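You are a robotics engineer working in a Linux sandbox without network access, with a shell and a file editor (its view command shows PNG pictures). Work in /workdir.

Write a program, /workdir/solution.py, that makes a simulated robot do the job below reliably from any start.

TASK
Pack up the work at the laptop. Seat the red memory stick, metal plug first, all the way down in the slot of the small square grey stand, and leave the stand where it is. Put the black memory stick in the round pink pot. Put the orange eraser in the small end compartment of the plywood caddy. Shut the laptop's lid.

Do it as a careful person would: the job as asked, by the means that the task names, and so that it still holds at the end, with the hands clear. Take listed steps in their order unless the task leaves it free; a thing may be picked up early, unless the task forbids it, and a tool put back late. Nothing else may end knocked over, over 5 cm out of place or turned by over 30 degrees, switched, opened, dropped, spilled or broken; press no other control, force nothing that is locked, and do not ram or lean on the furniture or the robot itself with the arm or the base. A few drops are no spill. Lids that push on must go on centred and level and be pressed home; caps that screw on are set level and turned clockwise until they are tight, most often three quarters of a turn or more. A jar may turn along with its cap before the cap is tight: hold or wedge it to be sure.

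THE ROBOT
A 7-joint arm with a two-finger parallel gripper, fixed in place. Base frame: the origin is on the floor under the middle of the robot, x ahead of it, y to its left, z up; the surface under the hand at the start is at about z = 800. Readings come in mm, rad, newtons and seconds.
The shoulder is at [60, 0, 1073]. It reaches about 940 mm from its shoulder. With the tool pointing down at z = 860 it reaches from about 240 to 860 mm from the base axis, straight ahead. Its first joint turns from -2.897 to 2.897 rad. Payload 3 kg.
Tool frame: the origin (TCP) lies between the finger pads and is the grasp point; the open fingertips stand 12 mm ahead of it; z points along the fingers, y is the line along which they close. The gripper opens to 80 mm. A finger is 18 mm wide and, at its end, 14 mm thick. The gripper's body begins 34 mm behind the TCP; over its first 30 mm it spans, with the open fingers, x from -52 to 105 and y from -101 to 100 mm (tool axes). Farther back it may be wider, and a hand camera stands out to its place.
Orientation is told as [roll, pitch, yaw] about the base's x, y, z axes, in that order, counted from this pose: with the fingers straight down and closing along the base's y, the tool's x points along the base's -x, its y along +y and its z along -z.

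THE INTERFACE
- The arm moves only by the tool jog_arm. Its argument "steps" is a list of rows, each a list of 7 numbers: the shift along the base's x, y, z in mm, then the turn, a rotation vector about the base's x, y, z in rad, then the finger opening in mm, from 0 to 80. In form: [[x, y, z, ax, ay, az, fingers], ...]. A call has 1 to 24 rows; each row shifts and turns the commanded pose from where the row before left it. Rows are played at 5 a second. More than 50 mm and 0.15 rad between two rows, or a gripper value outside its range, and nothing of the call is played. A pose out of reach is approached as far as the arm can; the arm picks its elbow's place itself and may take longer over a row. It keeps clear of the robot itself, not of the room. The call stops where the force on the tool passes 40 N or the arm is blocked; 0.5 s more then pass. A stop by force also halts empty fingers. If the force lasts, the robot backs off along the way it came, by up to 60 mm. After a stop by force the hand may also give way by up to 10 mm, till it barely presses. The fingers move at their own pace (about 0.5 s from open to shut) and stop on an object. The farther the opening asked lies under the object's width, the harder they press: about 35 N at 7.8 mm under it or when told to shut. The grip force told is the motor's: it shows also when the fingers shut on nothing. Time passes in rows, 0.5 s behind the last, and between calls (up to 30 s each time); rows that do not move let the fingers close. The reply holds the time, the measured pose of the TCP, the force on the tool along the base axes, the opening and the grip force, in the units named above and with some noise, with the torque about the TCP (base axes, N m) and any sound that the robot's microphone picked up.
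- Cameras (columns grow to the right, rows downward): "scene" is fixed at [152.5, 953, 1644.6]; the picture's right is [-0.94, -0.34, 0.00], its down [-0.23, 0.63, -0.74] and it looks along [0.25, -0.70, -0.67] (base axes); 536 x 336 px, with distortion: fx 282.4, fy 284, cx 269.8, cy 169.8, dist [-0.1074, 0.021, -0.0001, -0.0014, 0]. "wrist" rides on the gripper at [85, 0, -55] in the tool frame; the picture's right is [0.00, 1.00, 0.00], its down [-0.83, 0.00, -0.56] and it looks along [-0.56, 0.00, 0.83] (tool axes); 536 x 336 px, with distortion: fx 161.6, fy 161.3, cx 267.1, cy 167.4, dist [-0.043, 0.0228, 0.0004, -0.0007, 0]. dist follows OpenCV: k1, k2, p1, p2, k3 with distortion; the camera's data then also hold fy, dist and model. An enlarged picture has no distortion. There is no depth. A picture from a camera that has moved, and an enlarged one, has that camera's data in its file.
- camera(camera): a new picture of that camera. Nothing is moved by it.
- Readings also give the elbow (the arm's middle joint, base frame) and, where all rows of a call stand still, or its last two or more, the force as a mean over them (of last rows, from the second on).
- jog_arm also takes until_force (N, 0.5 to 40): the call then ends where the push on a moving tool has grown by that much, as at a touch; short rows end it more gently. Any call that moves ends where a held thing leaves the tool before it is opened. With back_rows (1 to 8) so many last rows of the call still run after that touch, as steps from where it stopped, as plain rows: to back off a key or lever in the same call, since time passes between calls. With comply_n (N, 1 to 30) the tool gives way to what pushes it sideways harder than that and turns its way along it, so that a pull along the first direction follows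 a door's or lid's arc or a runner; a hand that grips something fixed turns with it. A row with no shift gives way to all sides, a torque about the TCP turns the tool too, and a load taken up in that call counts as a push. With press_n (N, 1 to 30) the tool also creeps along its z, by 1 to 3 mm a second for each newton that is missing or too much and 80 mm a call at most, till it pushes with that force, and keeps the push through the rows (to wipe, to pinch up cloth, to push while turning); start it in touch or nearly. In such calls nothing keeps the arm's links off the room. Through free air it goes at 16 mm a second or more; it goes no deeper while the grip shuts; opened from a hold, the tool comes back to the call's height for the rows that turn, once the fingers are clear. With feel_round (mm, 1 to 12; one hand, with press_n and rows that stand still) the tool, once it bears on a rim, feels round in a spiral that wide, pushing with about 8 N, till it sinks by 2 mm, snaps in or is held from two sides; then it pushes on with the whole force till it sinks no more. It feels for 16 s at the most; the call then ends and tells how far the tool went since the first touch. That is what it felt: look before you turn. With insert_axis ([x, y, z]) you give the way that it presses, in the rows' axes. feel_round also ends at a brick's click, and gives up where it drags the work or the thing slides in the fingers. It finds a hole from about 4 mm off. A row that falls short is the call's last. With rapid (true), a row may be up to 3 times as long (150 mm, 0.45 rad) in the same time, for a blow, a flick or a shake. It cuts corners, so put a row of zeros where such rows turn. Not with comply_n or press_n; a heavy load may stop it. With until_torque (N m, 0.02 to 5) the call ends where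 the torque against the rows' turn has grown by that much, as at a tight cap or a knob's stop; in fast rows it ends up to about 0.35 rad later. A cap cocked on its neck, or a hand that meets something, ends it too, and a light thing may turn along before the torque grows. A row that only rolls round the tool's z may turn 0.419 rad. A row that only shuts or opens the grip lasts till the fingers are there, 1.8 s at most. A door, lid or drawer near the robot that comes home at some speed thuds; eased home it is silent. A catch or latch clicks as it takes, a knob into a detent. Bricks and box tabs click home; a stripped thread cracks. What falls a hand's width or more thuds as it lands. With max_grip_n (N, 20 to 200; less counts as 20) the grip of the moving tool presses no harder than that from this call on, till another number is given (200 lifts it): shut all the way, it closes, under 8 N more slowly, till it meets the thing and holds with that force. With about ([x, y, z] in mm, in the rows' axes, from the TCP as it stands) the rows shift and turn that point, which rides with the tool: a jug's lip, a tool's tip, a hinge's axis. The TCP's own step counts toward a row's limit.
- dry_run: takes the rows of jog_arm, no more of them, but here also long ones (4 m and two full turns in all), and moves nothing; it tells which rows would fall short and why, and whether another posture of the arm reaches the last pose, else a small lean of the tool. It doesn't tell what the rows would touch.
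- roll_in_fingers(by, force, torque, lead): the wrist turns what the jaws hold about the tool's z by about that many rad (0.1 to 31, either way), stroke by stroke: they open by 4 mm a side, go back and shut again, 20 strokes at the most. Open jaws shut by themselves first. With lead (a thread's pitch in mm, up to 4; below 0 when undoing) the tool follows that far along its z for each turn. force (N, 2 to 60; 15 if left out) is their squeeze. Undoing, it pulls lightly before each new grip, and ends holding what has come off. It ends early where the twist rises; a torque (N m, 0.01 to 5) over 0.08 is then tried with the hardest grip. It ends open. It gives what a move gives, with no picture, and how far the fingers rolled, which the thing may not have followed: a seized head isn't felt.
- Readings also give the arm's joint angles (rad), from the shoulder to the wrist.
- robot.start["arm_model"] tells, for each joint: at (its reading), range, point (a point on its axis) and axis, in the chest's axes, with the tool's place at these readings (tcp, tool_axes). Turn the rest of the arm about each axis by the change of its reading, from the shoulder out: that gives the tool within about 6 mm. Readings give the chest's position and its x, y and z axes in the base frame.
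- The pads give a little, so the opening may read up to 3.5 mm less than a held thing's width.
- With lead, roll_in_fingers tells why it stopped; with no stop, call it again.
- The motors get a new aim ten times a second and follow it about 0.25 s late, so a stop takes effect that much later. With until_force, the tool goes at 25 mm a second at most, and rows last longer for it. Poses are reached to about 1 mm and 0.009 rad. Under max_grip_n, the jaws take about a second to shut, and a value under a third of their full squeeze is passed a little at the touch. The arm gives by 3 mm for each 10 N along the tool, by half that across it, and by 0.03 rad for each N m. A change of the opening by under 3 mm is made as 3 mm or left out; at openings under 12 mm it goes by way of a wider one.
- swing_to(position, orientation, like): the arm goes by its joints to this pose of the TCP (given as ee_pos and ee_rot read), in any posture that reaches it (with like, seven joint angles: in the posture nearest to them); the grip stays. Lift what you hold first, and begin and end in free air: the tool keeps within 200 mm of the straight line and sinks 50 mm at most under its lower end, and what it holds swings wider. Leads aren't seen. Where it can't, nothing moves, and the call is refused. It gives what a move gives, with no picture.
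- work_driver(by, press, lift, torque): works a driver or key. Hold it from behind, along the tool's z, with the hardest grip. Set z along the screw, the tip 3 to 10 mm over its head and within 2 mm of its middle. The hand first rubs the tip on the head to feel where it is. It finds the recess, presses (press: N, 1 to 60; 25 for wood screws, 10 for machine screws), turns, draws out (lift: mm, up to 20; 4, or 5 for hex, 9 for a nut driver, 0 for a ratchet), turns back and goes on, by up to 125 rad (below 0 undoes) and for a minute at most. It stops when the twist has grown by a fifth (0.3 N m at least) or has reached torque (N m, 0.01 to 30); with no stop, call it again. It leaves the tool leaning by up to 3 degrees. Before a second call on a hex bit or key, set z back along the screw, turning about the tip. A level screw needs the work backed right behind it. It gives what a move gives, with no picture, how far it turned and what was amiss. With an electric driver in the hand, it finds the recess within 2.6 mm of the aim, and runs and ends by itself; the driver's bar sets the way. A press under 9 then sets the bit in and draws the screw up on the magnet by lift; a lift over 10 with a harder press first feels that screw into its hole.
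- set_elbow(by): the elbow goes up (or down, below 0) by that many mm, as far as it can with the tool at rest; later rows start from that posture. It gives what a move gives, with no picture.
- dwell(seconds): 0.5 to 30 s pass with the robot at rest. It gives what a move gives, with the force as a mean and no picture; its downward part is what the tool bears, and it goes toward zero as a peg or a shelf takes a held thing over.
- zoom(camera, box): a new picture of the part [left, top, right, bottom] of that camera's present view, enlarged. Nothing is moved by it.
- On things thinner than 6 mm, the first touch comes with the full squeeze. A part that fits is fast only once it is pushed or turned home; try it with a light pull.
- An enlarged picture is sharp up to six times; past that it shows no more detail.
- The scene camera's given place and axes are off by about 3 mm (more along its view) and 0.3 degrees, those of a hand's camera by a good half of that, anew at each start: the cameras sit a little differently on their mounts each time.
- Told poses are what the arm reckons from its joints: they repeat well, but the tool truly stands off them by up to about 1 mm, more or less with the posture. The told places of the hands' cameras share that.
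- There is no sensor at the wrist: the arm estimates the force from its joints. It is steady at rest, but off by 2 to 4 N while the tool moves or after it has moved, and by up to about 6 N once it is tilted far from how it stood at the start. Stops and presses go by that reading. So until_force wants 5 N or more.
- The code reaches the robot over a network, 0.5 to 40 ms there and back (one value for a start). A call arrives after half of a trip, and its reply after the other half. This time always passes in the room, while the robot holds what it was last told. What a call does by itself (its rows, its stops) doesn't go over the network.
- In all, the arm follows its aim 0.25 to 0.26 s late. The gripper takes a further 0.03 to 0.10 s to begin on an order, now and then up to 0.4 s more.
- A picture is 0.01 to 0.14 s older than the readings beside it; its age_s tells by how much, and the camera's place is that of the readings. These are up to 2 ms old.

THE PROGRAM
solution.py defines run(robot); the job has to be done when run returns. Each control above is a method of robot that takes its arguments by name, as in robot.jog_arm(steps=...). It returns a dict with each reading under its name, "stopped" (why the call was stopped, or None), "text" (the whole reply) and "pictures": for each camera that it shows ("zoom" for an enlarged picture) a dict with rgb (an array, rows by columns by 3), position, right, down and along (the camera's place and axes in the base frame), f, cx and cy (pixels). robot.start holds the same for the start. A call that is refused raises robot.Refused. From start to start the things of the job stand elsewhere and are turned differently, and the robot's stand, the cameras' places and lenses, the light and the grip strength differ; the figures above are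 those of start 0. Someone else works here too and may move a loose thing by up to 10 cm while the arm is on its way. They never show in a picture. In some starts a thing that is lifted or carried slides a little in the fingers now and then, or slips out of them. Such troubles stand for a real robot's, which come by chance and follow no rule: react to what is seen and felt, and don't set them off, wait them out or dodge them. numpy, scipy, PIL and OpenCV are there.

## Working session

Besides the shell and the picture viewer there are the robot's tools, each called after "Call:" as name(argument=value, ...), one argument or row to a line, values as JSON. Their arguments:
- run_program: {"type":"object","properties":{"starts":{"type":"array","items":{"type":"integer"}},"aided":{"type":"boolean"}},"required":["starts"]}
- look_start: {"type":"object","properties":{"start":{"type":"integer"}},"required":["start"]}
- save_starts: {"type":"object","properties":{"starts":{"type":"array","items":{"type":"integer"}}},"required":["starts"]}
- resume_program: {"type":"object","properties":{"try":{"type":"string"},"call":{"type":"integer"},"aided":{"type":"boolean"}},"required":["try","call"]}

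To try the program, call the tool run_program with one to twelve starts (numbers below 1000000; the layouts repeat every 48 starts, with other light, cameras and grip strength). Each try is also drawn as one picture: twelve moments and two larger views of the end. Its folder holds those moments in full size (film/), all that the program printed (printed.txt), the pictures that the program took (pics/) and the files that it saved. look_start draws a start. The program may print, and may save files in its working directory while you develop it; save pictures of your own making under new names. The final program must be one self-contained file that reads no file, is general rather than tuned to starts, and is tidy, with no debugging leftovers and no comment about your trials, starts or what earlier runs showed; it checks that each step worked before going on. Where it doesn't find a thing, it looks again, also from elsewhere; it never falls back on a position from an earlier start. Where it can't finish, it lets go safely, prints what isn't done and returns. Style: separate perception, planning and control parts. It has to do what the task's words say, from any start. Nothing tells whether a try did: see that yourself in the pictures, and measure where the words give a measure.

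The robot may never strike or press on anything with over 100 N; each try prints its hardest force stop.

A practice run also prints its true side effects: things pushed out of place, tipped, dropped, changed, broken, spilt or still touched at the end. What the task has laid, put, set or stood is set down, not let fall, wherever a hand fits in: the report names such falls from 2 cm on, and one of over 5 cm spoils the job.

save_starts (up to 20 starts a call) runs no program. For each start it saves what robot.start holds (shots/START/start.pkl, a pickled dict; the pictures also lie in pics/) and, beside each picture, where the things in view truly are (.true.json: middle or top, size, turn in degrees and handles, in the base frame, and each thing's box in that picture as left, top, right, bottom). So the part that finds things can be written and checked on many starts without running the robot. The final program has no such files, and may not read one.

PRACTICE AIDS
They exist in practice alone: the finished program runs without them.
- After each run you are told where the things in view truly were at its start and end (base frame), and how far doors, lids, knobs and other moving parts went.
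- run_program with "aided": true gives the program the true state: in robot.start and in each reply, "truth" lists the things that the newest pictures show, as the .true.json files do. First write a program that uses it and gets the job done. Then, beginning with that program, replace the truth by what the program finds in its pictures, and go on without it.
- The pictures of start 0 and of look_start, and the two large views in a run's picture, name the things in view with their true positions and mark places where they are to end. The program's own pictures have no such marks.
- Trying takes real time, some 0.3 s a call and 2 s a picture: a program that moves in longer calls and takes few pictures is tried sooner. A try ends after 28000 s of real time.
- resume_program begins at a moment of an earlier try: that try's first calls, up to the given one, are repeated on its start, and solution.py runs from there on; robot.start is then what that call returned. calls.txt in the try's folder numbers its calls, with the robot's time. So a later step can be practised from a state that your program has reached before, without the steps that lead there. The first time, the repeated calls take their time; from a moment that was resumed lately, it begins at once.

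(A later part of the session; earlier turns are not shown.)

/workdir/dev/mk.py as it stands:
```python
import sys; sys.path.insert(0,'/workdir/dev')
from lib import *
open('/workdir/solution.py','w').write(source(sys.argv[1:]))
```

```bash
cd /workdir && cat src/40_view.py src/41_fit.py src/42_room.py
```

```text
# ======================================================================================
# Perception: pictures
# ======================================================================================

def read_image(image, pixels):
    places = np.clip(pixels, -9, 9999).astype(np.float32).reshape(-1, pixels.shape[-2], 2)
    values = cv2.remap(np.asarray(image, np.float32), places, None, cv2.INTER_LINEAR)
    return values.reshape(pixels.shape[:-1] + image.shape[2:])


@dataclass
class Lens:
    focal: np.ndarray
    centre: np.ndarray
    distortion: tuple
    size: tuple

    @staticmethod
    def of(picture):
        rows, columns, _ = picture["rgb"].shape
        return Lens(np.array([picture["f"], picture.get("fy", picture["f"])], float),
                    np.array([picture["cx"], picture["cy"]], float),
                    tuple(picture.get("dist", (0, 0))[:2]), (columns, rows))

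    def _stretch(self, slopes):
        k1, k2 = self.distortion
        r2 = np.minimum(dot(slopes, slopes), 6.0)[..., None]
        return 1 + k1 * r2 + k2 * r2 ** 2

    def pixels(self, points):
        """Where points of the camera's frame show; far outside the picture for those behind it."""
        slopes = points[..., :2] / np.maximum(points[..., 2:], 1e-3)
        return self.centre + self.focal * slopes * self._stretch(slopes)

    def rays(self, pixels):
        slopes = seen = (np.asarray(pixels, float) - self.centre) / self.focal
        for _ in range(12 if any(self.distortion) else 0):
            slopes = seen / self._stretch(slopes)
        return np.concatenate([slopes, np.ones_like(slopes[..., :1])], -1)

    def all_pixels(self):
        return np.stack(np.meshgrid(*map(np.arange, self.size)), -1)

    def shows(self, pixels, margin=0):
        return ((pixels >= margin) & (pixels <= np.array(self.size) - 1 - margin)).all(-1)

    def window(self, point, radius):
        """The part of the picture to enlarge so that it shows this much round a point of the camera's frame."""
        around = self.pixels(point + radius * np.vstack([np.eye(3), -np.eye(3)]))
        size = np.array(self.size, float)
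        extent = size * np.clip((np.ptp(around, axis=0) / size).max(), 1 / 6, 1)
        corner = np.clip(around.mean(0) - extent / 2, 0, size - extent)
        return np.r_[corner, corner + extent]


def log_colours(rgb):
    """For each pixel its redness, blueness and lightness, as logarithms."""
    red, green, blue = np.moveaxis(np.log(cv2.GaussianBlur(rgb.astype(np.float32), (0, 0), 0.6) + 6), -1, 0)
    return np.stack([red - green, blue - green, (red + green + blue) / 3], -1)


def wood_colour(pictures):
    """The colour in which a camera shows the bench. Whatever its cast, wood and plain grey are the two commonest
    colours of a wide view, and they lie a fixed step apart."""
    colours, step = np.vstack([log_colours(picture["rgb"]).reshape(-1, 3) for picture in pictures]), 0.01
    lit, bins = colours[colours[:, 2] > LIT], np.arange(-1, 1, step)
    counts = ndimage.gaussian_filter(np.histogram2d(*lit[:, :2].T, bins)[0], 3)
    paired = counts * ndimage.shift(counts, np.divide(WOOD_FROM_GREY, step), order=0)
    hue = bins[list(np.unravel_index(paired.argmax(), paired.shape))] + step / 2
    return np.median(lit[norm(lit[:, :2] - hue) < 0.08], 0)


class View:
    """One picture with its camera. For the hand's camera, give the fingers' opening, the camera's offset
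    and, unless the view is wide, the colour in which it shows the bench."""

    def __init__(self, picture, opening=None, offset=(0, 0, 0), wood=None):
        self.rgb, self.usual_wood = picture["rgb"], wood_colour([picture]) if wood is None else wood
        self.lens = Lens.of(picture)
        axes = np.array([picture[k] for k in ("right", "down", "along")], float).T
        stated = Pose(np.array(picture["position"], float), Rotation.from_matrix(axes).as_matrix())
        self.tool, self.opening = stated @ CAMERA_IN_TOOL.inverse(), opening
        self.camera = stated.shifted(self.tool.R @ offset)

    def pixels(self, points):
        return self.lens.pixels(self.camera.local(points))

    def shows(self, points, margin=0):
        return self.lens.shows(self.pixels(points), margin)

    def on_level(self, pixels, height):
        """The points at this height that these pixels show."""
        rays = self.lens.rays(pixels) @ self.camera.R.T
        return self.camera.p + rays * ((height - self.camera.p[2]) / np.minimum(rays[..., 2], -0.02))[..., None]

    def scale(self, point):
        """Pixels for each mm at this point."""
        return self.lens.focal[0] / max(self.camera.local(point)[2], 1.0)

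    def sample(self, image, points):
        """The values of an image of this view's size where these points show; 0 where they don't."""
        return read_image(image, self.pixels(points))

    def fill(self, *point_sets):
        """The pixels within the outline of each convex set of points."""
        mask = np.zeros(self.rgb.shape[:2], np.uint8)
        for points in point_sets:
            cv2.fillConvexPoly(mask, cv2.convexHull(np.clip(self.pixels(points), -3000, 3000).astype(np.int32)), 1)
        return mask > 0

    @cached_property
    def unblocked(self):
        """The pixels that don't show the hand."""
        if self.opening is None:
            return np.ones(self.rgb.shape[:2], bool)
        parts = [((-10.5, 10.5), (-1.5, 16), (-9, 13)), ((-11.5, 11.5), (6, 24), (-22, -7)),
                 ((-12, 12), (9, 29), (-36, -18))]
        corners = [np.stack(grid(x, side * (self.opening / 2 + np.array(y)), z), -1)
                   for x, y, z in parts for side in (1, -1)]
        fingers = self.fill(*map(self.tool.place, corners))
        rays = self.lens.rays(self.lens.all_pixels()) @ CAMERA_IN_TOOL.R.T
        palm = PALM_EDGE - CAMERA_IN_TOOL.p[::2]
        return ~fingers & (rays[..., 0] * palm[1] > rays[..., 2] * palm[0])

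    @cached_property
    def tint(self):
        """The colours of the pixels, counted from that of the bench's wood in this picture."""
        colours = log_colours(self.rgb)
        lit, wood = colours[::2, ::2][colours[::2, ::2, 2] > LIT], self.usual_wood
        for radius in (0.15, 0.12, 0.1, 0.08, 0.08):
            alike = lit[norm(lit[:, :2] - wood[:2]) < radius]
            if len(alike) > 400:
                wood = np.median(alike, 0)
        return (colours - wood).astype(np.float32)

    def coloured(self, colour):
        return COLOURS[colour](*np.moveaxis(self.tint, -1, 0)) & self.unblocked

    @cached_property
    def bare_wood(self):
        """Wood, without the thin seams between other colours that only look like it."""
        return ndimage.binary_opening(self.coloured("wood"), np.ones((4, 4)))

    @cached_property
    def contrast(self):
        """How sharply the colour changes at each pixel, from 0 to 1."""
        slopes = np.array(np.gradient(self.tint * TINT_WEIGHTS, axis=(0, 1)))
        return np.minimum(np.sqrt((slopes ** 2).sum((0, 3))) / 0.12, 1) * self.unblocked


LIT, WOOD_FROM_GREY, TINT_WEIGHTS = 3.7, (0.16, -0.29), np.array([2.0, 2.0, 1.0], np.float32)
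COLOURS = {
    "wood": lambda red, blue, light: (np.abs(red) < 0.13) & (np.abs(blue) < 0.15) & (light > -0.9),
    "plywood": lambda red, blue, light: (np.abs(red - 0.05) < 0.17) & (blue < -0.22) & (light > -1.7),
    "grey": lambda red, blue, light: (np.abs(red + 0.2) < 0.15) & (np.abs(blue - 0.33) < 0.18) & (light > -0.75),
    "wall": lambda red, blue, light: (np.abs(red + 0.25) < 0.22) & (np.abs(blue - 0.38) < 0.26) & (light > -0.6),
    "dull": lambda red, blue, light: (np.abs(red + 0.2) < 0.25) & (np.abs(blue - 0.33) < 0.3),
    "dark": lambda red, blue, light: light < -0.85,
    "black": lambda red, blue, light: (light < -1.0) & (red < 0.1) & (blue > -0.05),
    "red": lambda red, blue, light: (red > 0.42) & (blue > -0.2) & (blue < 0.35 + 0.1 * red),
    "orange": lambda red, blue, light: (red > 0.22) & (blue < -0.15) & (light > -1.0),
    "pink": lambda red, blue, light: (red > 0.15) & (blue > 0.35),
}


# ======================================================================================
# Perception: fitting models to pictures
# ======================================================================================

DIRECTIONS = level(np.arange(36) * np.pi / 18)[:, :2]


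@dataclass
class Silhouette:
    """A patch of one colour, told by how far it reaches in each direction of the picture."""
    view: View
    middle: np.ndarray
    reach: np.ndarray
    cut_off: np.ndarray     # the directions in which the hand or the picture's edge may hide its end

    def misfit(self, points, radius):
        """By how many mm the outline of spheres round these points passes the patch in each direction."""
        reach = (self.view.pixels(points) @ DIRECTIONS.T).max(0)
        excess = (reach - self.reach) / self.view.scale(points.mean(0)) + radius
        return np.where(self.cut_off, np.minimum(excess, 0.1 * excess), excess)

    def fit(self, points, radius, attitude, height, yaws, tolerance):
        """The best place and yaw for a convex body in this attitude at this height, and its misfit in mm."""
        def pose(values):
            return Pose(np.r_[values[:2], height], turn_z(values[2]) @ attitude)

        def residuals(values):
            return np.r_[self.misfit(pose(values).place(points), radius + values[3]), values[3]]

        lift = attitude[2] @ points.mean(0)
        guesses = [np.r_[self.view.on_level(self.middle, height + lift)[:2], yaw, 0] for yaw in yaws]
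        best = least_squares(residuals, min(guesses, key=lambda values: np.abs(residuals(values)).sum()),
                             loss="soft_l1", f_scale=tolerance / 2, x_scale=[1, 1, 0.05, 1], max_nfev=30)
        return pose(best.x), np.abs(best.fun).mean()


def disc(diameter):
    return cv2.getStructuringElement(cv2.MORPH_ELLIPSE, (2 * int(diameter / 2) + 1,) * 2)


def silhouettes(view, mask, point, within, grain, least_area, gap=1.0):
    """The patches of a mask near a point, the nearest first. Gaps are bridged and details finer than the grain
    are dropped; all sizes are in mm."""
    scale = min(view.scale(point), 12.0)
    rim = 1 + int(gap * scale)
    padded = np.pad(mask.astype(np.uint8), rim)
    bridged = cv2.morphologyEx(padded, cv2.MORPH_CLOSE, disc(gap * scale))[rim:-rim, rim:-rim]
    solid = cv2.morphologyEx(ndimage.binary_fill_holes(bridged).astype(np.uint8), cv2.MORPH_OPEN, disc(grain * scale))
    _, labels, stats, middles = cv2.connectedComponentsWithStats(solid)
    away = norm(middles - view.pixels(point)) / scale
    open_view = ndimage.binary_erosion(view.unblocked, iterations=2 + int(grain * scale / 2))
    for k in np.argsort(away):
        if k > 0 and away[k] < within and stats[k, cv2.CC_STAT_AREA] > least_area * scale ** 2:
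            pixels = np.argwhere(labels == k)[:, ::-1]
            reaches = pixels @ DIRECTIONS.T
            hidden = ~open_view[pixels[:, 1], pixels[:, 0]]
            cut_off = (reaches[hidden] > reaches.max(0) - scale * grain).any(0)
            yield Silhouette(view, middles[k], reaches.max(0) + 0.5, cut_off)


def match_pattern(views, pattern, middle, reach, yaws, cell):
    """The level pose near a point at which a pattern fits best, and its score. Each patch of the pattern is
    (name of a colour or "contrast", weight, (x from, x to), (y from, y to))."""
    images = {name: [view.contrast if name == "contrast" else view.coloured(name) for view in views]
              for name in {patch[0] for patch in pattern}}
    steps, border = int(reach / cell), int(np.abs([patch[2:] for patch in pattern]).max() / cell) + 2
    axis = cell * np.arange(-steps - border, steps + border + 1)
    local = np.stack(np.meshgrid(axis, axis, [0.0], indexing="ij"), -1)[:, :, 0]
    inner, best = np.arange(border, border + 2 * steps + 1), (None, -np.inf)
    for yaw in yaws:
        frame = Pose(middle, turn_z(yaw))
        pixels = [view.pixels(frame.place(local)) for view in views]
        seen = np.maximum(sum(read_image(view.unblocked, p) for view, p in zip(views, pixels)), 1)
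        sums = {name: cv2.integral(sum(map(read_image, layers, pixels)) / seen) for name, layers in images.items()}
        score = 0
        for name, weight, *spans in pattern:
            (x0, x1), (y0, y1) = np.rint(np.array(spans) / cell).astype(int) + [0, 1]
            strips = sums[name][inner + x1] - sums[name][inner + x0]
            score = score + weight * (strips[:, inner + y1] - strips[:, inner + y0]) / ((x1 - x0) * (y1 - y0))
        if score.max() > best[1]:
            peak = local[border:-border, border:-border][score == score.max()][0]
            best = Pose(frame.place(peak), frame.R), score.max()
    return best


def fit_edges(view, edges_of, values, slack, widths, usable):
    """Adjusts values so that the straight edges (N, 2, 3) that they give lie on edges of the picture, which are
    sought within each of the widths (pixels) in turn. Also tells what share of the edges in sight was found."""
    shares, start = np.linspace(0.12, 0.88, 12)[:, None, None], np.array(values, float)
    usable = ndimage.binary_erosion(usable, iterations=2)

    def along_edges(values, ahead=0.0):
        edges = edges_of(values)
        return view.pixels(edges[:, 0] + (shares + ahead) * (edges[:, 1] - edges[:, 0])).reshape(-1, 2)

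    for width in widths:
        pixels = along_edges(values)
        along = unit(along_edges(values, 0.01) - pixels)
        across, offsets = along[:, ::-1] * [1, -1], np.arange(-width - 1, width + 1.1, 0.5)
        probes = pixels[:, None] + offsets[:, None] * across[:, None]
        colours = sum(read_image(view.tint, probes + k * along[:, None]) for k in (-2, 0, 2)) / 3
        blend = np.exp(colours[..., 2:])
        blend = np.concatenate([colours[..., :2] * blend * 2, blend], -1) / blend.mean(1, keepdims=True)
        change = norm(blend[:, 2:] - blend[:, :-2]) * (read_image(usable, probes[:, 1:-1]) > 0.99)
        peak = (change * np.exp(-0.5 * (offsets[1:-1] / width) ** 2)).argmax(1)
        around = change * (np.abs(offsets[1:-1] - offsets[1:-1][peak, None]) <= 1.5)
        weights = np.maximum(around - 0.5 * around.max(1, keepdims=True), 0) + 1e-9
        targets = pixels + (weights @ offsets[1:-1] / weights.sum(1))[:, None] * across
        in_sight = read_image(usable, pixels[None])[0] > 0.99
        found = in_sight & (around.max(1) > 0.04)

        def residuals(values):
            return np.r_[dot(along_edges(values) - targets, across)[found], (values - start) / slack]

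        result = least_squares(residuals, values, loss="cauchy", f_scale=0.4 + width / 8, x_scale=slack, max_nfev=25)
        values = result.x
    return values, (np.abs(result.fun[:found.sum()]) < 1.5).sum() / max(in_sight.sum(), len(found) / 3)


def rectangle_edges(x_span, y_span, z):
    corners = np.array([(x_span[i], y_span[j], z) for i, j in ((0, 0), (1, 0), (1, 1), (0, 1))], float)
    return np.stack([corners, np.roll(corners, -1, 0)], 1)


def camera_offset(view):
    """How far the hand's camera sits from its stated place, in the tool's axes. It is told by the corner
    on each fingertip where the dark pad meets the white finger."""
    ys, zs = PAD_CORNER[0] + np.arange(-9, 9, 0.1), PAD_CORNER[1] + np.arange(-12, 9, 0.1)
    y, z = np.meshgrid(view.opening / 2 + ys, zs, indexing="ij")
    stated, seen = [], []
    for side in (1, -1):
        face = view.sample(view.rgb.mean(-1), view.tool.place(np.stack([0 * y + FINGER_HALF_WIDTH, side * y, z], -1)))
        step = ndimage.gaussian_filter(face, (8, 2), order=(1, 0))
        profile = step[:, 20:80].mean(1) / (60 + np.roll(face[:, 20:80].mean(1), 15))
        k = profile.argmax()
        k += step[max(k - 15, 0):k + 16, 20:80].mean(1).argmax() - min(k, 15)
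        past_tip = np.flatnonzero(step[k, 50:] < 0.5 * np.median(step[k, 20:80]))
        if not len(past_tip):
            return np.zeros(3)
        stated.append([FINGER_HALF_WIDTH, side * (view.opening / 2 + PAD_CORNER[0]), PAD_CORNER[1]])
        seen.append([FINGER_HALF_WIDTH, side * y[k, 0], zs[50 + past_tip[0]]])
    targets = view.pixels(view.tool.place(seen))
    offset = least_squares(lambda shift: (view.pixels(view.tool.place(stated - shift)) - targets).ravel(),
                           np.zeros(3)).x
    return offset if norm(offset) < 7 else np.zeros(3)


# ======================================================================================
# Perception: the bench, its clutter and the wall
# ======================================================================================

MAP_CELL = 4.0
MAP_AXIS = np.arange(-1200, 1200, MAP_CELL)
MAP_POINTS = np.stack(np.meshgrid(MAP_AXIS, MAP_AXIS, [TABLE], indexing="ij"), -1)[:, :, 0]


def wood_borders(view):
    """Points where the bench's wood ends at something grey, and the heading from the wood to the grey."""
    wood, grey = (cv2.GaussianBlur(view.sample(mask, MAP_POINTS), (0, 0), 2.5)
                  for mask in (view.bare_wood, view.coloured("grey")))
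    slope = np.stack(np.gradient(grey - wood), -1)
    border = (np.abs(grey - wood) < 0.3) & (grey + wood > 0.7) & (norm(slope) > 0.08)
    outward = unit(slope[border])
    to_middle = -((grey - wood)[border] / norm(slope[border]))[:, None] * outward
    return MAP_POINTS[border][:, :2] + MAP_CELL * to_middle, heading(outward)


def border_lengths(points, headings, angle, offsets):
    """How much border faces this way at each of these distances from the base."""
    facing = np.abs(wrap(headings - angle)) < rad(14)
    counts, _ = np.histogram(points[facing] @ level(angle)[:2], len(offsets), (offsets[0], offsets[-1]))
    return ndimage.uniform_filter1d(counts.astype(float), 3)


def find_bench(views):
    """The bench's frame, from its front edge and from the farthest long border beyond it, which is the wall's."""
    points, headings = map(np.concatenate, zip(*map(wood_borders, views)))
    angles, near, far = rad(np.arange(0.0, 360.0)), np.arange(-480, -80, 5.0), np.arange(650, 1200, 5.0)
    front = np.array([border_lengths(points, headings, a + np.pi, near) for a in angles])
    k, j = np.unravel_index(front.argmax(), front.shape)
    back = np.max([border_lengths(points, headings, angles[k] + a, far) for a in rad([-1, 0, 1])], 0)
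    if front.max() < 10 or back.max() < 5:
        return None
    lines = np.array([-near[j], far[np.flatnonzero(back > 0.5 * back.max())[-1]], angles[k]])
    parallel = np.abs(wrap(headings - angles[k], np.pi)) < rad(14)
    points, side = points[parallel], (np.cos(headings - angles[k])[parallel] > 0).astype(int)
    for width in (12, 5):
        lines = least_squares(lambda v: points @ level(v[2])[:2] - v[side], lines, loss="arctan", f_scale=width,
                              x_scale=[1, 1, 0.002]).x
    return Pose(lines[1] * level(lines[2]) + TABLE * UP, turn_z(lines[2]))


def background(view, scene):
    """The pixels that show bare bench, bare wall, or a thing whose outline is known."""
    known = [Box(box.pose, box.half + 8).corners() for box in scene.obstacles(without=["bench"])]
    past_bench = scene.poses["bench"].local(view.on_level(view.lens.all_pixels(), TABLE))[..., 0]
    bare_wall = ndimage.binary_erosion(view.coloured("wall")) & (past_bench > -15)
    return (view.bare_wood & (past_bench < 25) | bare_wall | view.fill(*known)) & view.unblocked


def shown_in_any(views, masks, points):
    return np.any([view.sample(mask, points) > 0.5 for view, mask in zip(views, masks)], 0)


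def distance_to(cells):
    return MAP_CELL * np.minimum(cv2.distanceTransform((~cells).astype(np.uint8), cv2.DIST_L2, 5), len(cells))


def wider_than(cells, width):
    """The parts of a map's patches that are at least this wide."""
    return cells & (distance_to(distance_to(~cells) > width / 2) < 0.75 * width)


def map_bench(views, scene):
    """A floor plan. Wide dull patches are flat sheets and what else lies about is low, but for bulky things
    and those that line the wall: they count as tall as far up as they hide the background."""
    behind = [background(view, scene) for view in views]
    from_wall = -scene.poses["bench"].local(MAP_POINTS)[..., 0]
    bare = shown_in_any(views, [view.bare_wood for view in views], MAP_POINTS)
    dull = shown_in_any(views, [view.coloured("dull") for view in views], MAP_POINTS) & ~bare
    sheets = wider_than(ndimage.binary_fill_holes(dull), 130)
    on_bench = (from_wall > 0) & (from_wall < np.percentile(from_wall[bare], 98))
    standing = ~shown_in_any(views, behind, MAP_POINTS) & on_bench
    kinds = [(wider_than(standing & ~sheets, 24), 40)]
    for height, top, width, depth in ((40, 110, 8, 230), (130, 280, 16, 230), (280, 600, 160, np.inf)):
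        standing &= ~shown_in_any(views, behind, MAP_POINTS + height * UP)
        kinds.append((wider_than(standing & (from_wall < depth), width), top))
    return FloorPlan(MAP_POINTS[0, 0, :2], MAP_CELL, distance_to(wider_than(~bare, 8)),
                     [(distance_to(cells), TABLE + top) for cells, top in kinds])


def map_wall(views, scene):
    """Boxes round all that hangs on the wall, and before the parts of it that no view shows."""
    bench, behind, boxes = scene.poses["bench"], [background(view, scene) for view in views], []
    along = np.arange(-1000, 1000, MAP_CELL)
    for low, high, top, depth in WALL_BANDS:
        heights = np.arange(low, high, MAP_CELL)
        points = bench.place(np.stack(np.meshgrid([0.0], along, heights, indexing="ij"), -1)[0])
        covered = wider_than(~shown_in_any(views, behind, points), 8)
        stretches, _ = ndimage.label(ndimage.maximum_filter1d(covered.any(1), 7))
        for (span,) in ndimage.find_objects(stretches):
            rows = heights[covered[span].any(0)]
            boxes.append(Box.spanning(bench, (-depth, along[span][0] + 8, rows[0]),
                                      (0, along[span][-1] - 8, min(rows[-1] + MAP_CELL, top) if top == high else top)))
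    return boxes
```

```bash
cd /workdir && cat src/43_things.py
```

```text
# ======================================================================================
# Perception: the things
# ======================================================================================

# For each loose thing its colour, the height at which it is sought, and the sides of a square that this
# colour fills and of one that it leaves nearly empty.
SPOT_MARKS = {"red stick": ("red", 5, 12, 50), "black stick": ("black", 5, 12, 50), "eraser": ("orange", 9, 16, 60),
              "pot": ("pink", 25, 32, 110), "stand": ("grey", 12, 32, 72), "caddy": ("plywood", 45, 110, 380)}
# For each colour the finest detail, the least area and the widest gap of a patch.
PATCH_SIZES = {"red": (1.5, 60, 1), "black": (2.5, 60, 1), "orange": (2.5, 60, 1), "pink": (2, 400, 6),
               "plywood": (9, 9000, 44)}
HALF_TURN_OF_YAWS = np.arange(12) * np.pi / 12


def likely_spots(views, name, bench, count=3):
    """Points on the bench where these views show a patch that could be the named thing, the likeliest first.
    Of two like patches the one nearer to the robot is the likelier."""
    colour, height, inner, outer = SPOT_MARKS[name]
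    points, scores, colours = MAP_POINTS + height * UP, [], []
    from_wall, distance = -bench.local(points)[..., 0], norm(points - SHOULDER)
    on_bench = ((from_wall > 0) & (from_wall < BENCH_DEPTH)).astype(np.float32)

    def share(cells, side):
        return ndimage.uniform_filter(cells, 2 * int(side / MAP_CELL / 2) + 1)

    def ring(cells):
        return 1.4 ** 2 * share(cells, 1.4 * outer) - share(cells, outer)

    bench_around = np.maximum(ring(on_bench), 0.3)
    for view in views:
        pixels = view.pixels(points)
        own, wood = (read_image(mask, pixels) * on_bench for mask in (view.coloured(colour), view.bare_wood))
        filled, stands_alone = share(own, inner), ring(0.5 * wood - own) / bench_around
        scores.append((filled + stands_alone + 0.2 * share(own, 1.6 * inner)) * (filled > 0.35))
        colours.append(own)
    scores, spots = np.array(scores) * (distance < 1100) - 0.3 * (distance / 1000) ** 2, []
    while len(spots) < count and scores.max() > 0.5:
        k, i, j = np.unravel_index(scores.argmax(), scores.shape)
        close = norm(points - points[i, j]) < outer / 2
        spots.append(np.average(points[close], 0, colours[k][close]))
        scores[:, close | (norm(points - spots[-1]) < outer / 2)] = 0
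    return spots


def patches(view, colour, near, within):
    """The silhouettes of one colour near a point; black ones without the shadows round them."""
    mask = view.coloured(colour)
    first = next(silhouettes(view, mask, near, within, 4.0, 60), None) if colour == "black" else None
    if first:
        core = view.fill(view.on_level(first.middle, near[2]) + 5 * np.vstack([np.eye(3), -np.eye(3)])) & mask
        if core.any():
            _, blue, light = np.median(view.tint[core], 0)
            mask &= (view.tint[..., 2] < 0.72 * light) & (view.tint[..., 1] > 0.55 * blue)
    return silhouettes(view, mask, near, within, *PATCH_SIZES[colour])


def coloured_outline(name):
    """Points of the thing's own frame that span its coloured part, and the radius that goes round them."""
    if name == "pot":
        circle = level(np.arange(32) * np.pi / 16)
        return np.vstack([radius * circle + height * UP for radius, height in POT_PROFILE]), 0.0
    if name == "caddy":
        corners = np.stack(grid([-1, 1], [-1, 1], [1]), -1)
        within_dark_rim = (*np.subtract(CADDY_HALF, CADDY_WALL), CADDY_HEIGHT)
        return np.vstack([corners * (*CADDY_HALF, 0), corners * within_dark_rim]), 0.0
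    shape = SHAPES[name]
    return np.stack(grid(*[[-1, 1]] * 3), -1) * (np.array(shape.half) - shape.rounding), shape.rounding


def is_still_at(view, name, pose):
    """Whether the picture shows a loose thing where it is thought to be."""
    if name == "stand":
        seen = fit_stand(view, pose, view.unblocked & ~view.coloured("red"))
        return seen is not None and pose.gap(seen)[0] < 4 and pose.gap(seen)[1] < rad(4)
    if name == "caddy":
        return caddy_shift(view, pose) < 9
    points, radius = coloured_outline(name)
    points, slack = pose.place(points), 2.2 if name == "pot" else 3.0
    found = patches(view, SPOT_MARKS[name][0], points.mean(0), 30 + np.ptp(points, axis=0).max() / 2)
    return any(np.abs(patch.misfit(points, radius)).mean() < slack for patch in found)


def find_loose(view, name, near, within, scene):
    """The pose of a loose thing that lies within so many mm of a point, or None."""
    if name in SHAPES:
        return find_carried(view, SHAPES[name], near, within, scene)
    return {"pot": find_pot, "caddy": find_caddy, "stand": find_stand}[name](view, near, within)


# ----- the sticks and the eraser -----

def end_evidence(view, shape, pose):
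    """How clearly something sticks out of the coloured part at its +x end, and how clearly it has a plug's holes."""
    up, side = (2, 1) if abs(pose.R[2, 2]) > 0.7 else (1, 2)
    top = np.eye(3)[up] * np.sign(pose.R[2, up]) * shape.tip[up - 1]

    def colours(xs, offsets):
        x, offset = grid(xs, offsets)
        points = pose.place(top + x[:, None] * [1, 0, 0] + offset[:, None] * np.eye(3)[side])
        return view.sample(view.tint * TINT_WEIGHTS, points).reshape(len(xs), len(offsets), 3)

    half = shape.tip[side - 1]
    xs = np.r_[shape.half[0] + np.array([3, 4]), shape.ends[1] - np.linspace(3, 1.5, 4)]
    on, beside = np.median(colours(xs, np.linspace(-0.5, 0.5, 5) * half), 1), colours(xs, [-half - 6, half + 6])
    evidence = np.median(np.minimum(norm(on[:, None] - beside).min(1), 1))
    if shape is not ERASER and up == 2:
        near_holes = shape.ends[1] - HOLE_FROM_TIP + np.arange(-1.5, 1.6, 0.5)
        light = colours(near_holes, [-HOLE_APART / 2, 0, HOLE_APART / 2])[..., 2]
        evidence += np.clip((light[:, 1] - light[:, ::2].max(1)).max(), 0, 0.6)
    return evidence


def find_carried(view, shape, near, within, scene):
    """The pose of a stick or the eraser that rests within so many mm of a point, or None."""
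    rests = [(FLAT, shape.half[2], 0.0), (ON_EDGE, shape.half[1], 0.1)]
    if shape is not ERASER:
        rests.append((PLUG_DOWN, shape.ends[1], 0.1))
    for patch in patches(view, shape.colour, near, within):
        fits = []
        for top in scene.support_heights(view.on_level(patch.middle, TABLE + 12)):
            for attitude, height, doubt in rests:
                pose, misfit = patch.fit(*coloured_outline(shape.name), attitude, top + height, HALF_TURN_OF_YAWS, 0.6)
                fits.append((misfit + doubt + 0.1 * (top > TABLE), pose))
        misfit, pose = min(fits, key=lambda fit: fit[0])
        if misfit > 0.7 + 0.6 / view.scale(pose.p) or patch.cut_off.mean() > 0.5:
            continue
        if is_upright(pose):
            return pose
        either_way = [pose, Pose(pose.p, turn_z(np.pi) @ pose.R)]
        evidence = [end_evidence(view, shape, way) for way in either_way]
        if max(evidence) > 0.15:
            return either_way[np.argmax(evidence)]
    return None


# ----- the pot and the caddy -----

def find_pot(view, near, within):
    for patch in patches(view, "pink", near, within):
        pose, misfit = patch.fit(*coloured_outline("pot"), FLAT, TABLE, [0.0], 2.0)
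        if misfit < 2.0 and patch.cut_off.mean() < 0.5:
            return pose
    return None


def find_caddy(view, near, within):
    """The caddy's pose. The black lead that stands beside the small end compartment tells its ends apart."""
    for patch in patches(view, "plywood", near, within):
        pose, misfit = patch.fit(*coloured_outline("caddy"), FLAT, TABLE, HALF_TURN_OF_YAWS, 3.0)
        if misfit > 4.5 or patch.cut_off.mean() > 0.45:
            continue
        either_way = [pose, pose @ Pose.flat(0, 0, 0, np.pi)]
        angle, aside = grid(np.linspace(0.35, np.pi - 0.35, 15), np.linspace(-8, 8, 9))
        arch = np.c_[69 + aside, 54 * np.cos(angle), CADDY_HEIGHT + 54 * np.sin(angle)]
        black = view.coloured("black")
        darkness = [view.sample(black, way.place(arch)).reshape(15, 9).max(1).mean() for way in either_way]
        return either_way[np.argmax(darkness)]
    return None


def caddy_shift(view, caddy):
    """How far the caddy, which may be partly out of view, has to be shifted to cover most plywood and least bench
    and wall."""
    coarse = np.s_[::4, ::4]
    evidence = (view.coloured("plywood") - 0.7 * (view.coloured("wood") | view.coloured("wall")))[coarse]
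    rays = view.lens.rays(view.lens.all_pixels()[coarse]) @ view.camera.R.T @ caddy.R
    bounds = np.array([(*np.negative(CADDY_HALF), 0), (*CADDY_HALF, CADDY_HEIGHT)]) - caddy.local(view.camera.p)

    def score(shift):
        enters, leaves = np.sort((bounds + shift)[:, None, None] / rays, 0)
        return evidence[np.maximum(enters.max(-1), 0) < leaves.min(-1)].sum() - 0.2 * norm(shift)

    steps = [0, -5, 5, -12, 12, -25, 25, -50, 50, -80, 80]
    return norm(max(np.stack(grid(steps, steps, [0]), -1), key=score))


def area_through(view, opening, mask):
    """How many square mm of a mask show through an opening."""
    return (view.fill(opening) & mask).sum() / view.scale(opening.mean(0)) ** 2


def stick_in_pot(view, pot):
    """An empty pot is pink all through; a stick in it shows as black and bare metal."""
    mouth = pot.place(POT_MOUTH * level(np.arange(16) * np.pi / 8) + POT_HEIGHT * UP)
    return area_through(view, mouth, view.coloured("dull")) > 15


def eraser_in_caddy(view, caddy):
    """The eraser shows by its orange sleeve or, standing on end, by its white rubber alone."""
    (x0, y0), (x1, y1) = COMPARTMENT
    mouth = caddy.place(rectangle_edges((x0, x1), (y0, y1), CADDY_HEIGHT)[:, 0])
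    return area_through(view, mouth, view.coloured("orange") | view.coloured("wall")) > 50


# ----- the stand -----

STAND_EDGES_DUE = 0.65


def seen_block_edges(frame, x_span, y_span, height, camera):
    """The edges that outline a block whose top lies in this frame: those of its foot on the sides that show."""
    edges = rectangle_edges(x_span, y_span, 0)
    outward = np.cross(edges[:, 1] - edges[:, 0], UP)
    edges[dot(outward, frame.local(camera) - edges[:, 0]) > 0, :, 2] = -height
    return edges


def match_stand(view, guess, usable, free_height=False):
    """The stand's pose, refined on those of its edges that lie in usable pixels, and the share of them found."""
    (x, y), (slot_x, slot_y) = STAND_HALF, SLOT_HALF
    edges = np.vstack([seen_block_edges(guess, (-x, x), (-y, y), STAND_HEIGHT, view.camera.p),
                       rectangle_edges((-slot_x, slot_x), (-slot_y, slot_y), 0)])
    values, share = fit_edges(view, lambda values: Pose.flat(*values).place(edges), np.r_[guess.p, guess.yaw],
                              np.array([10, 10, 5 if free_height else 0.01, 0.3]),
                              np.maximum(view.scale(guess.p) * np.array([2.5, 1.2, 0.5]), 2), usable)
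    return Pose.flat(*values), share


def fit_stand(view, guess, usable, free_height=False):
    """As match_stand, but only the pose, and None if too few edges are found."""
    pose, share = match_stand(view, guess, usable, free_height)
    return pose if share > STAND_EDGES_DUE else None


def find_stand(view, near, within):
    return find_plugged_stand(view, near, within) or find_empty_stand(view, near, within)


def find_empty_stand(view, near, within):
    """An even grey square with sharp edges and a dark middle."""
    x, y = STAND_HALF
    pattern = [("grey", 1.0, (2 - x, x - 2), (2 - y, y - 2)), ("contrast", -1.5, (4 - x, x - 4), (4 - y, y - 4)),
               ("dark", 1.0, (-5, 5), (-1, 1)), ("dark", -1.0, (-12, 12), (-9, 9))]
    for sign in (1, -1):
        pattern += [("contrast", 0.3, (sign * x, sign * x), (-y, y)), ("contrast", 0.3, (-x, x), (sign * y, sign * y))]
    top = np.r_[near[:2], TABLE + STAND_HEIGHT]
    guess, score = match_pattern([view], pattern, top, within, np.arange(30) * np.pi / 30, 1.0)
    return fit_stand(view, guess, view.unblocked) if score > 1.7 else None


def beside_stick(view, stick):
    """The pixels that show neither the hand nor the red stick in about this pose."""
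    tip = np.stack(grid([0, RED_STICK.ends[1] + 0.3], [-7.2, 7.2], [-2.6, 2.6]), -1)
    body = np.stack(grid([RED_STICK.ends[0], RED_STICK.half[0]], [-9.5, 9.5], [-5, 5]), -1)
    return view.unblocked & ~view.fill(stick.place(tip), stick.place(body))


def find_plugged_stand(view, near, within):
    """The stand under the red stick, if that stands in its slot, however deep."""
    seated_height = seated_stick(Pose.flat(0, 0, TABLE + STAND_HEIGHT, 0)).p[2]
    for patch in patches(view, "red", np.r_[near[:2], seated_height], within):
        matches = []
        for proud in (0, 4, 8, 12):
            stick, misfit = patch.fit(*coloured_outline(RED_STICK.name), PLUG_DOWN, seated_height + proud,
                                      HALF_TURN_OF_YAWS, 0.6)
            guess = Pose.flat(*stick.p[:2], TABLE + STAND_HEIGHT, heading(stick.R[:, 1]))
            if misfit < 1.5:
                matches.append(match_stand(view, guess, beside_stick(view, stick)))
        stand, share = max(matches, key=lambda match: match[1], default=(None, 0))
        if share > STAND_EDGES_DUE:
            return stand
    return None


def find_plug(view, tip):
    """Where the tip of a downward plug is, told by its two holes, or None. Its height and its direction are
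    those of the pose expected, whose x lies along the plug's width."""
    holes_at = tip.R @ [0, np.sign(tip.local(view.camera.p)[1]) * RED_STICK.tip[1], HOLE_FROM_TIP]
    x, z = np.meshgrid(*[np.arange(-10, 10.01, 0.1)] * 2, indexing="ij")
    face = tip.place(np.stack([x, 0 * x, z], -1)) + holes_at
    light = view.sample(np.log(view.rgb.mean(-1) + 10), face)
    square = ndimage.uniform_filter(light, 13)
    darker = np.min([np.roll(square, (i, j), (0, 1)) for i, j in ((19, 0), (-19, 0), (0, 20), (0, -20))], 0) - square
    apart = int(10 * HOLE_APART)
    pair = np.minimum(darker[:-apart], darker[apart:])[20:-20, 25:-25]
    if pair.max() < 0.12:
        return None
    first, holes = np.add(np.unravel_index(pair.argmax(), pair.shape), (20, 25)), []
    for i, j in (first, first + (apart, 0)):
        part = np.s_[i - 17:i + 18, j - 17:j + 18]
        weights = np.maximum(square[i, j] + 0.6 * darker[i, j] - light[part], 0)
        holes.append(weights.ravel() @ face[part].reshape(-1, 3) / weights.sum())
    return view.on_level(view.pixels(np.mean(holes, 0)), tip.p[2] + HOLE_FROM_TIP) - holes_at


def sight_plug(view, stand, in_tool):
    """For a held stick whose plug rests on the stand: the stand's pose and that of the plug's tip, or None."""
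    stick = view.tool @ in_tool
    stick = stick.shifted((stand.p - stick.place([RED_STICK.ends[1], 0, 0])) * UP)
    stand = fit_stand(view, stand, beside_stick(view, stick), free_height=True)
    if stand is None:
        return None
    tip = Pose.flat(*stick.place([RED_STICK.ends[1], 0, 0])[:2], stand.p[2], heading(stick.R[:, 1]))
    seen = find_plug(view, tip)
    return stand, tip if seen is None else Pose(seen, tip.R)


def plug_depth(view, stand):
    """How deep the plug of a red stick that stands over the slot reaches into it, told by the lower end of
    its body; None if the picture doesn't tell. The camera has to face the stick's broad side."""
    heights = np.arange(-2, 45, 0.1)
    x, z = np.meshgrid([-6.6, -6.1, -5.6, 5.6, 6.1, 6.6], heights)
    face = stand.place(np.stack([x, 0 * x + 3.3 * np.sign(stand.local(view.camera.p)[1]), z], -1))
    red, hidden = (view.sample(mask, face).mean(1) > 0.4 for mask in (view.coloured("red"), ~view.unblocked))
    foot = heights[red.argmax()]
    upper_end = (heights > foot + 25) & (heights < foot + 29)
    return PLUG_LENGTH - foot if foot > -1 and (red | hidden)[upper_end].any() else None


# ----- the laptop -----

def spot_laptop(views, bench):
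    """The open laptop, roughly: a grey palm rest before a dark keyboard, on wood. None if it doesn't show."""
    y, front = LAPTOP_HALF_WIDTH, -LAPTOP_DEPTH
    pattern = [("grey", 1.0, (front + 5, front + 85), (10 - y, y - 10)),
               ("black", 1.0, (front + 105, -25), (25 - y, y - 25)),
               ("wood", 0.5, (front - 35, front - 10), (-y, y)), ("wood", 0.25, (front, -60), (y + 10, y + 30)),
               ("wood", 0.25, (front, -60), (-y - 30, -y - 10))]
    middle = bench.place([-350, 0, HINGE_HEIGHT])
    pose, score = match_pattern(views, pattern, middle, 800, bench.yaw + rad(np.arange(-45, 46, 5)), 10.0)
    return pose if score > 2.2 else None


def fit_laptop(view, guess):
    """The laptop's pose, refined on the edges of its base, or None."""
    edges = seen_block_edges(guess.shifted(-2 * UP), (-LAPTOP_DEPTH, 0), LAPTOP_SIDES,
                             HINGE_HEIGHT - 2, view.camera.p)[[0, 2, 3]] - 2 * UP

    def pose(values):
        return Pose.flat(*values[:2], guess.p[2], values[2])

    values, share = fit_edges(view, lambda values: pose(values).place(edges), np.r_[guess.p[:2], guess.yaw],
                              np.array([30, 30, 0.2]), np.maximum(view.scale(guess.p) * np.array([20, 10, 5, 3]), 2),
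                              view.unblocked)
    return pose(values) if share > 0.5 else None


def find_lid_angle(view, laptop):
    """The angle at which the lid's side towards the camera fits best: the dark screen, which may mirror light,
    or the back, which is grey all over."""
    edges_seen, shares = cv2.GaussianBlur(view.contrast, (0, 0), 1.0), np.linspace(0.05, 0.95, 12)
    screen, back = view.coloured("dark"), np.where(view.coloured("grey") | ~view.unblocked, 1.0, -2.0)

    def score(angle):
        lid = lid_frame(laptop, angle)
        colour, (length, half_width, z) = (screen, SCREEN) if lid.local(view.camera.p)[2] > 0 else (
            back, (LAPTOP_DEPTH, LAPTOP_HALF_WIDTH, -LID_BACK))
        edges = rectangle_edges((20, length), (-half_width, half_width), z)[:3]
        outline = lid.place(edges[:, 0] + shares[:, None, None] * (edges[:, 1] - edges[:, 0]))
        face = lid.place(np.stack(grid(shares * length, (2 * shares - 1) * half_width, [z]), -1))
        return view.sample(edges_seen, outline).mean() + view.sample(colour, face).mean()

    return max(rad(np.arange(0, 131.0)), key=score)
```

```bash
cd /workdir && python3 dev/mk.py truth.py dbg.py && grep -h "plan_eraser_into_caddy cost" runs/0{29,31,32,33,38,39}_*/log.txt | awk '{print $NF}' | sort -n | uniq -c | tr '\n' ';'; echo; grep -h "plan_black_into_pot cost" runs/0{29,31,32,33,38,39}_*/log.txt | awk '{print $NF}' | sort -n | uniq -c | tr '\n' ';'
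```

```text
      1 32;     13 33;     16 34;     11 35;     12 36;     14 37;     22 38;      4 39;      3 40;      1 42;      1 43;      1 50;      1 53;      3 54;      5 55;      3 56;      1 57;
     55 41;      8 43;      1 44;     16 47;
```

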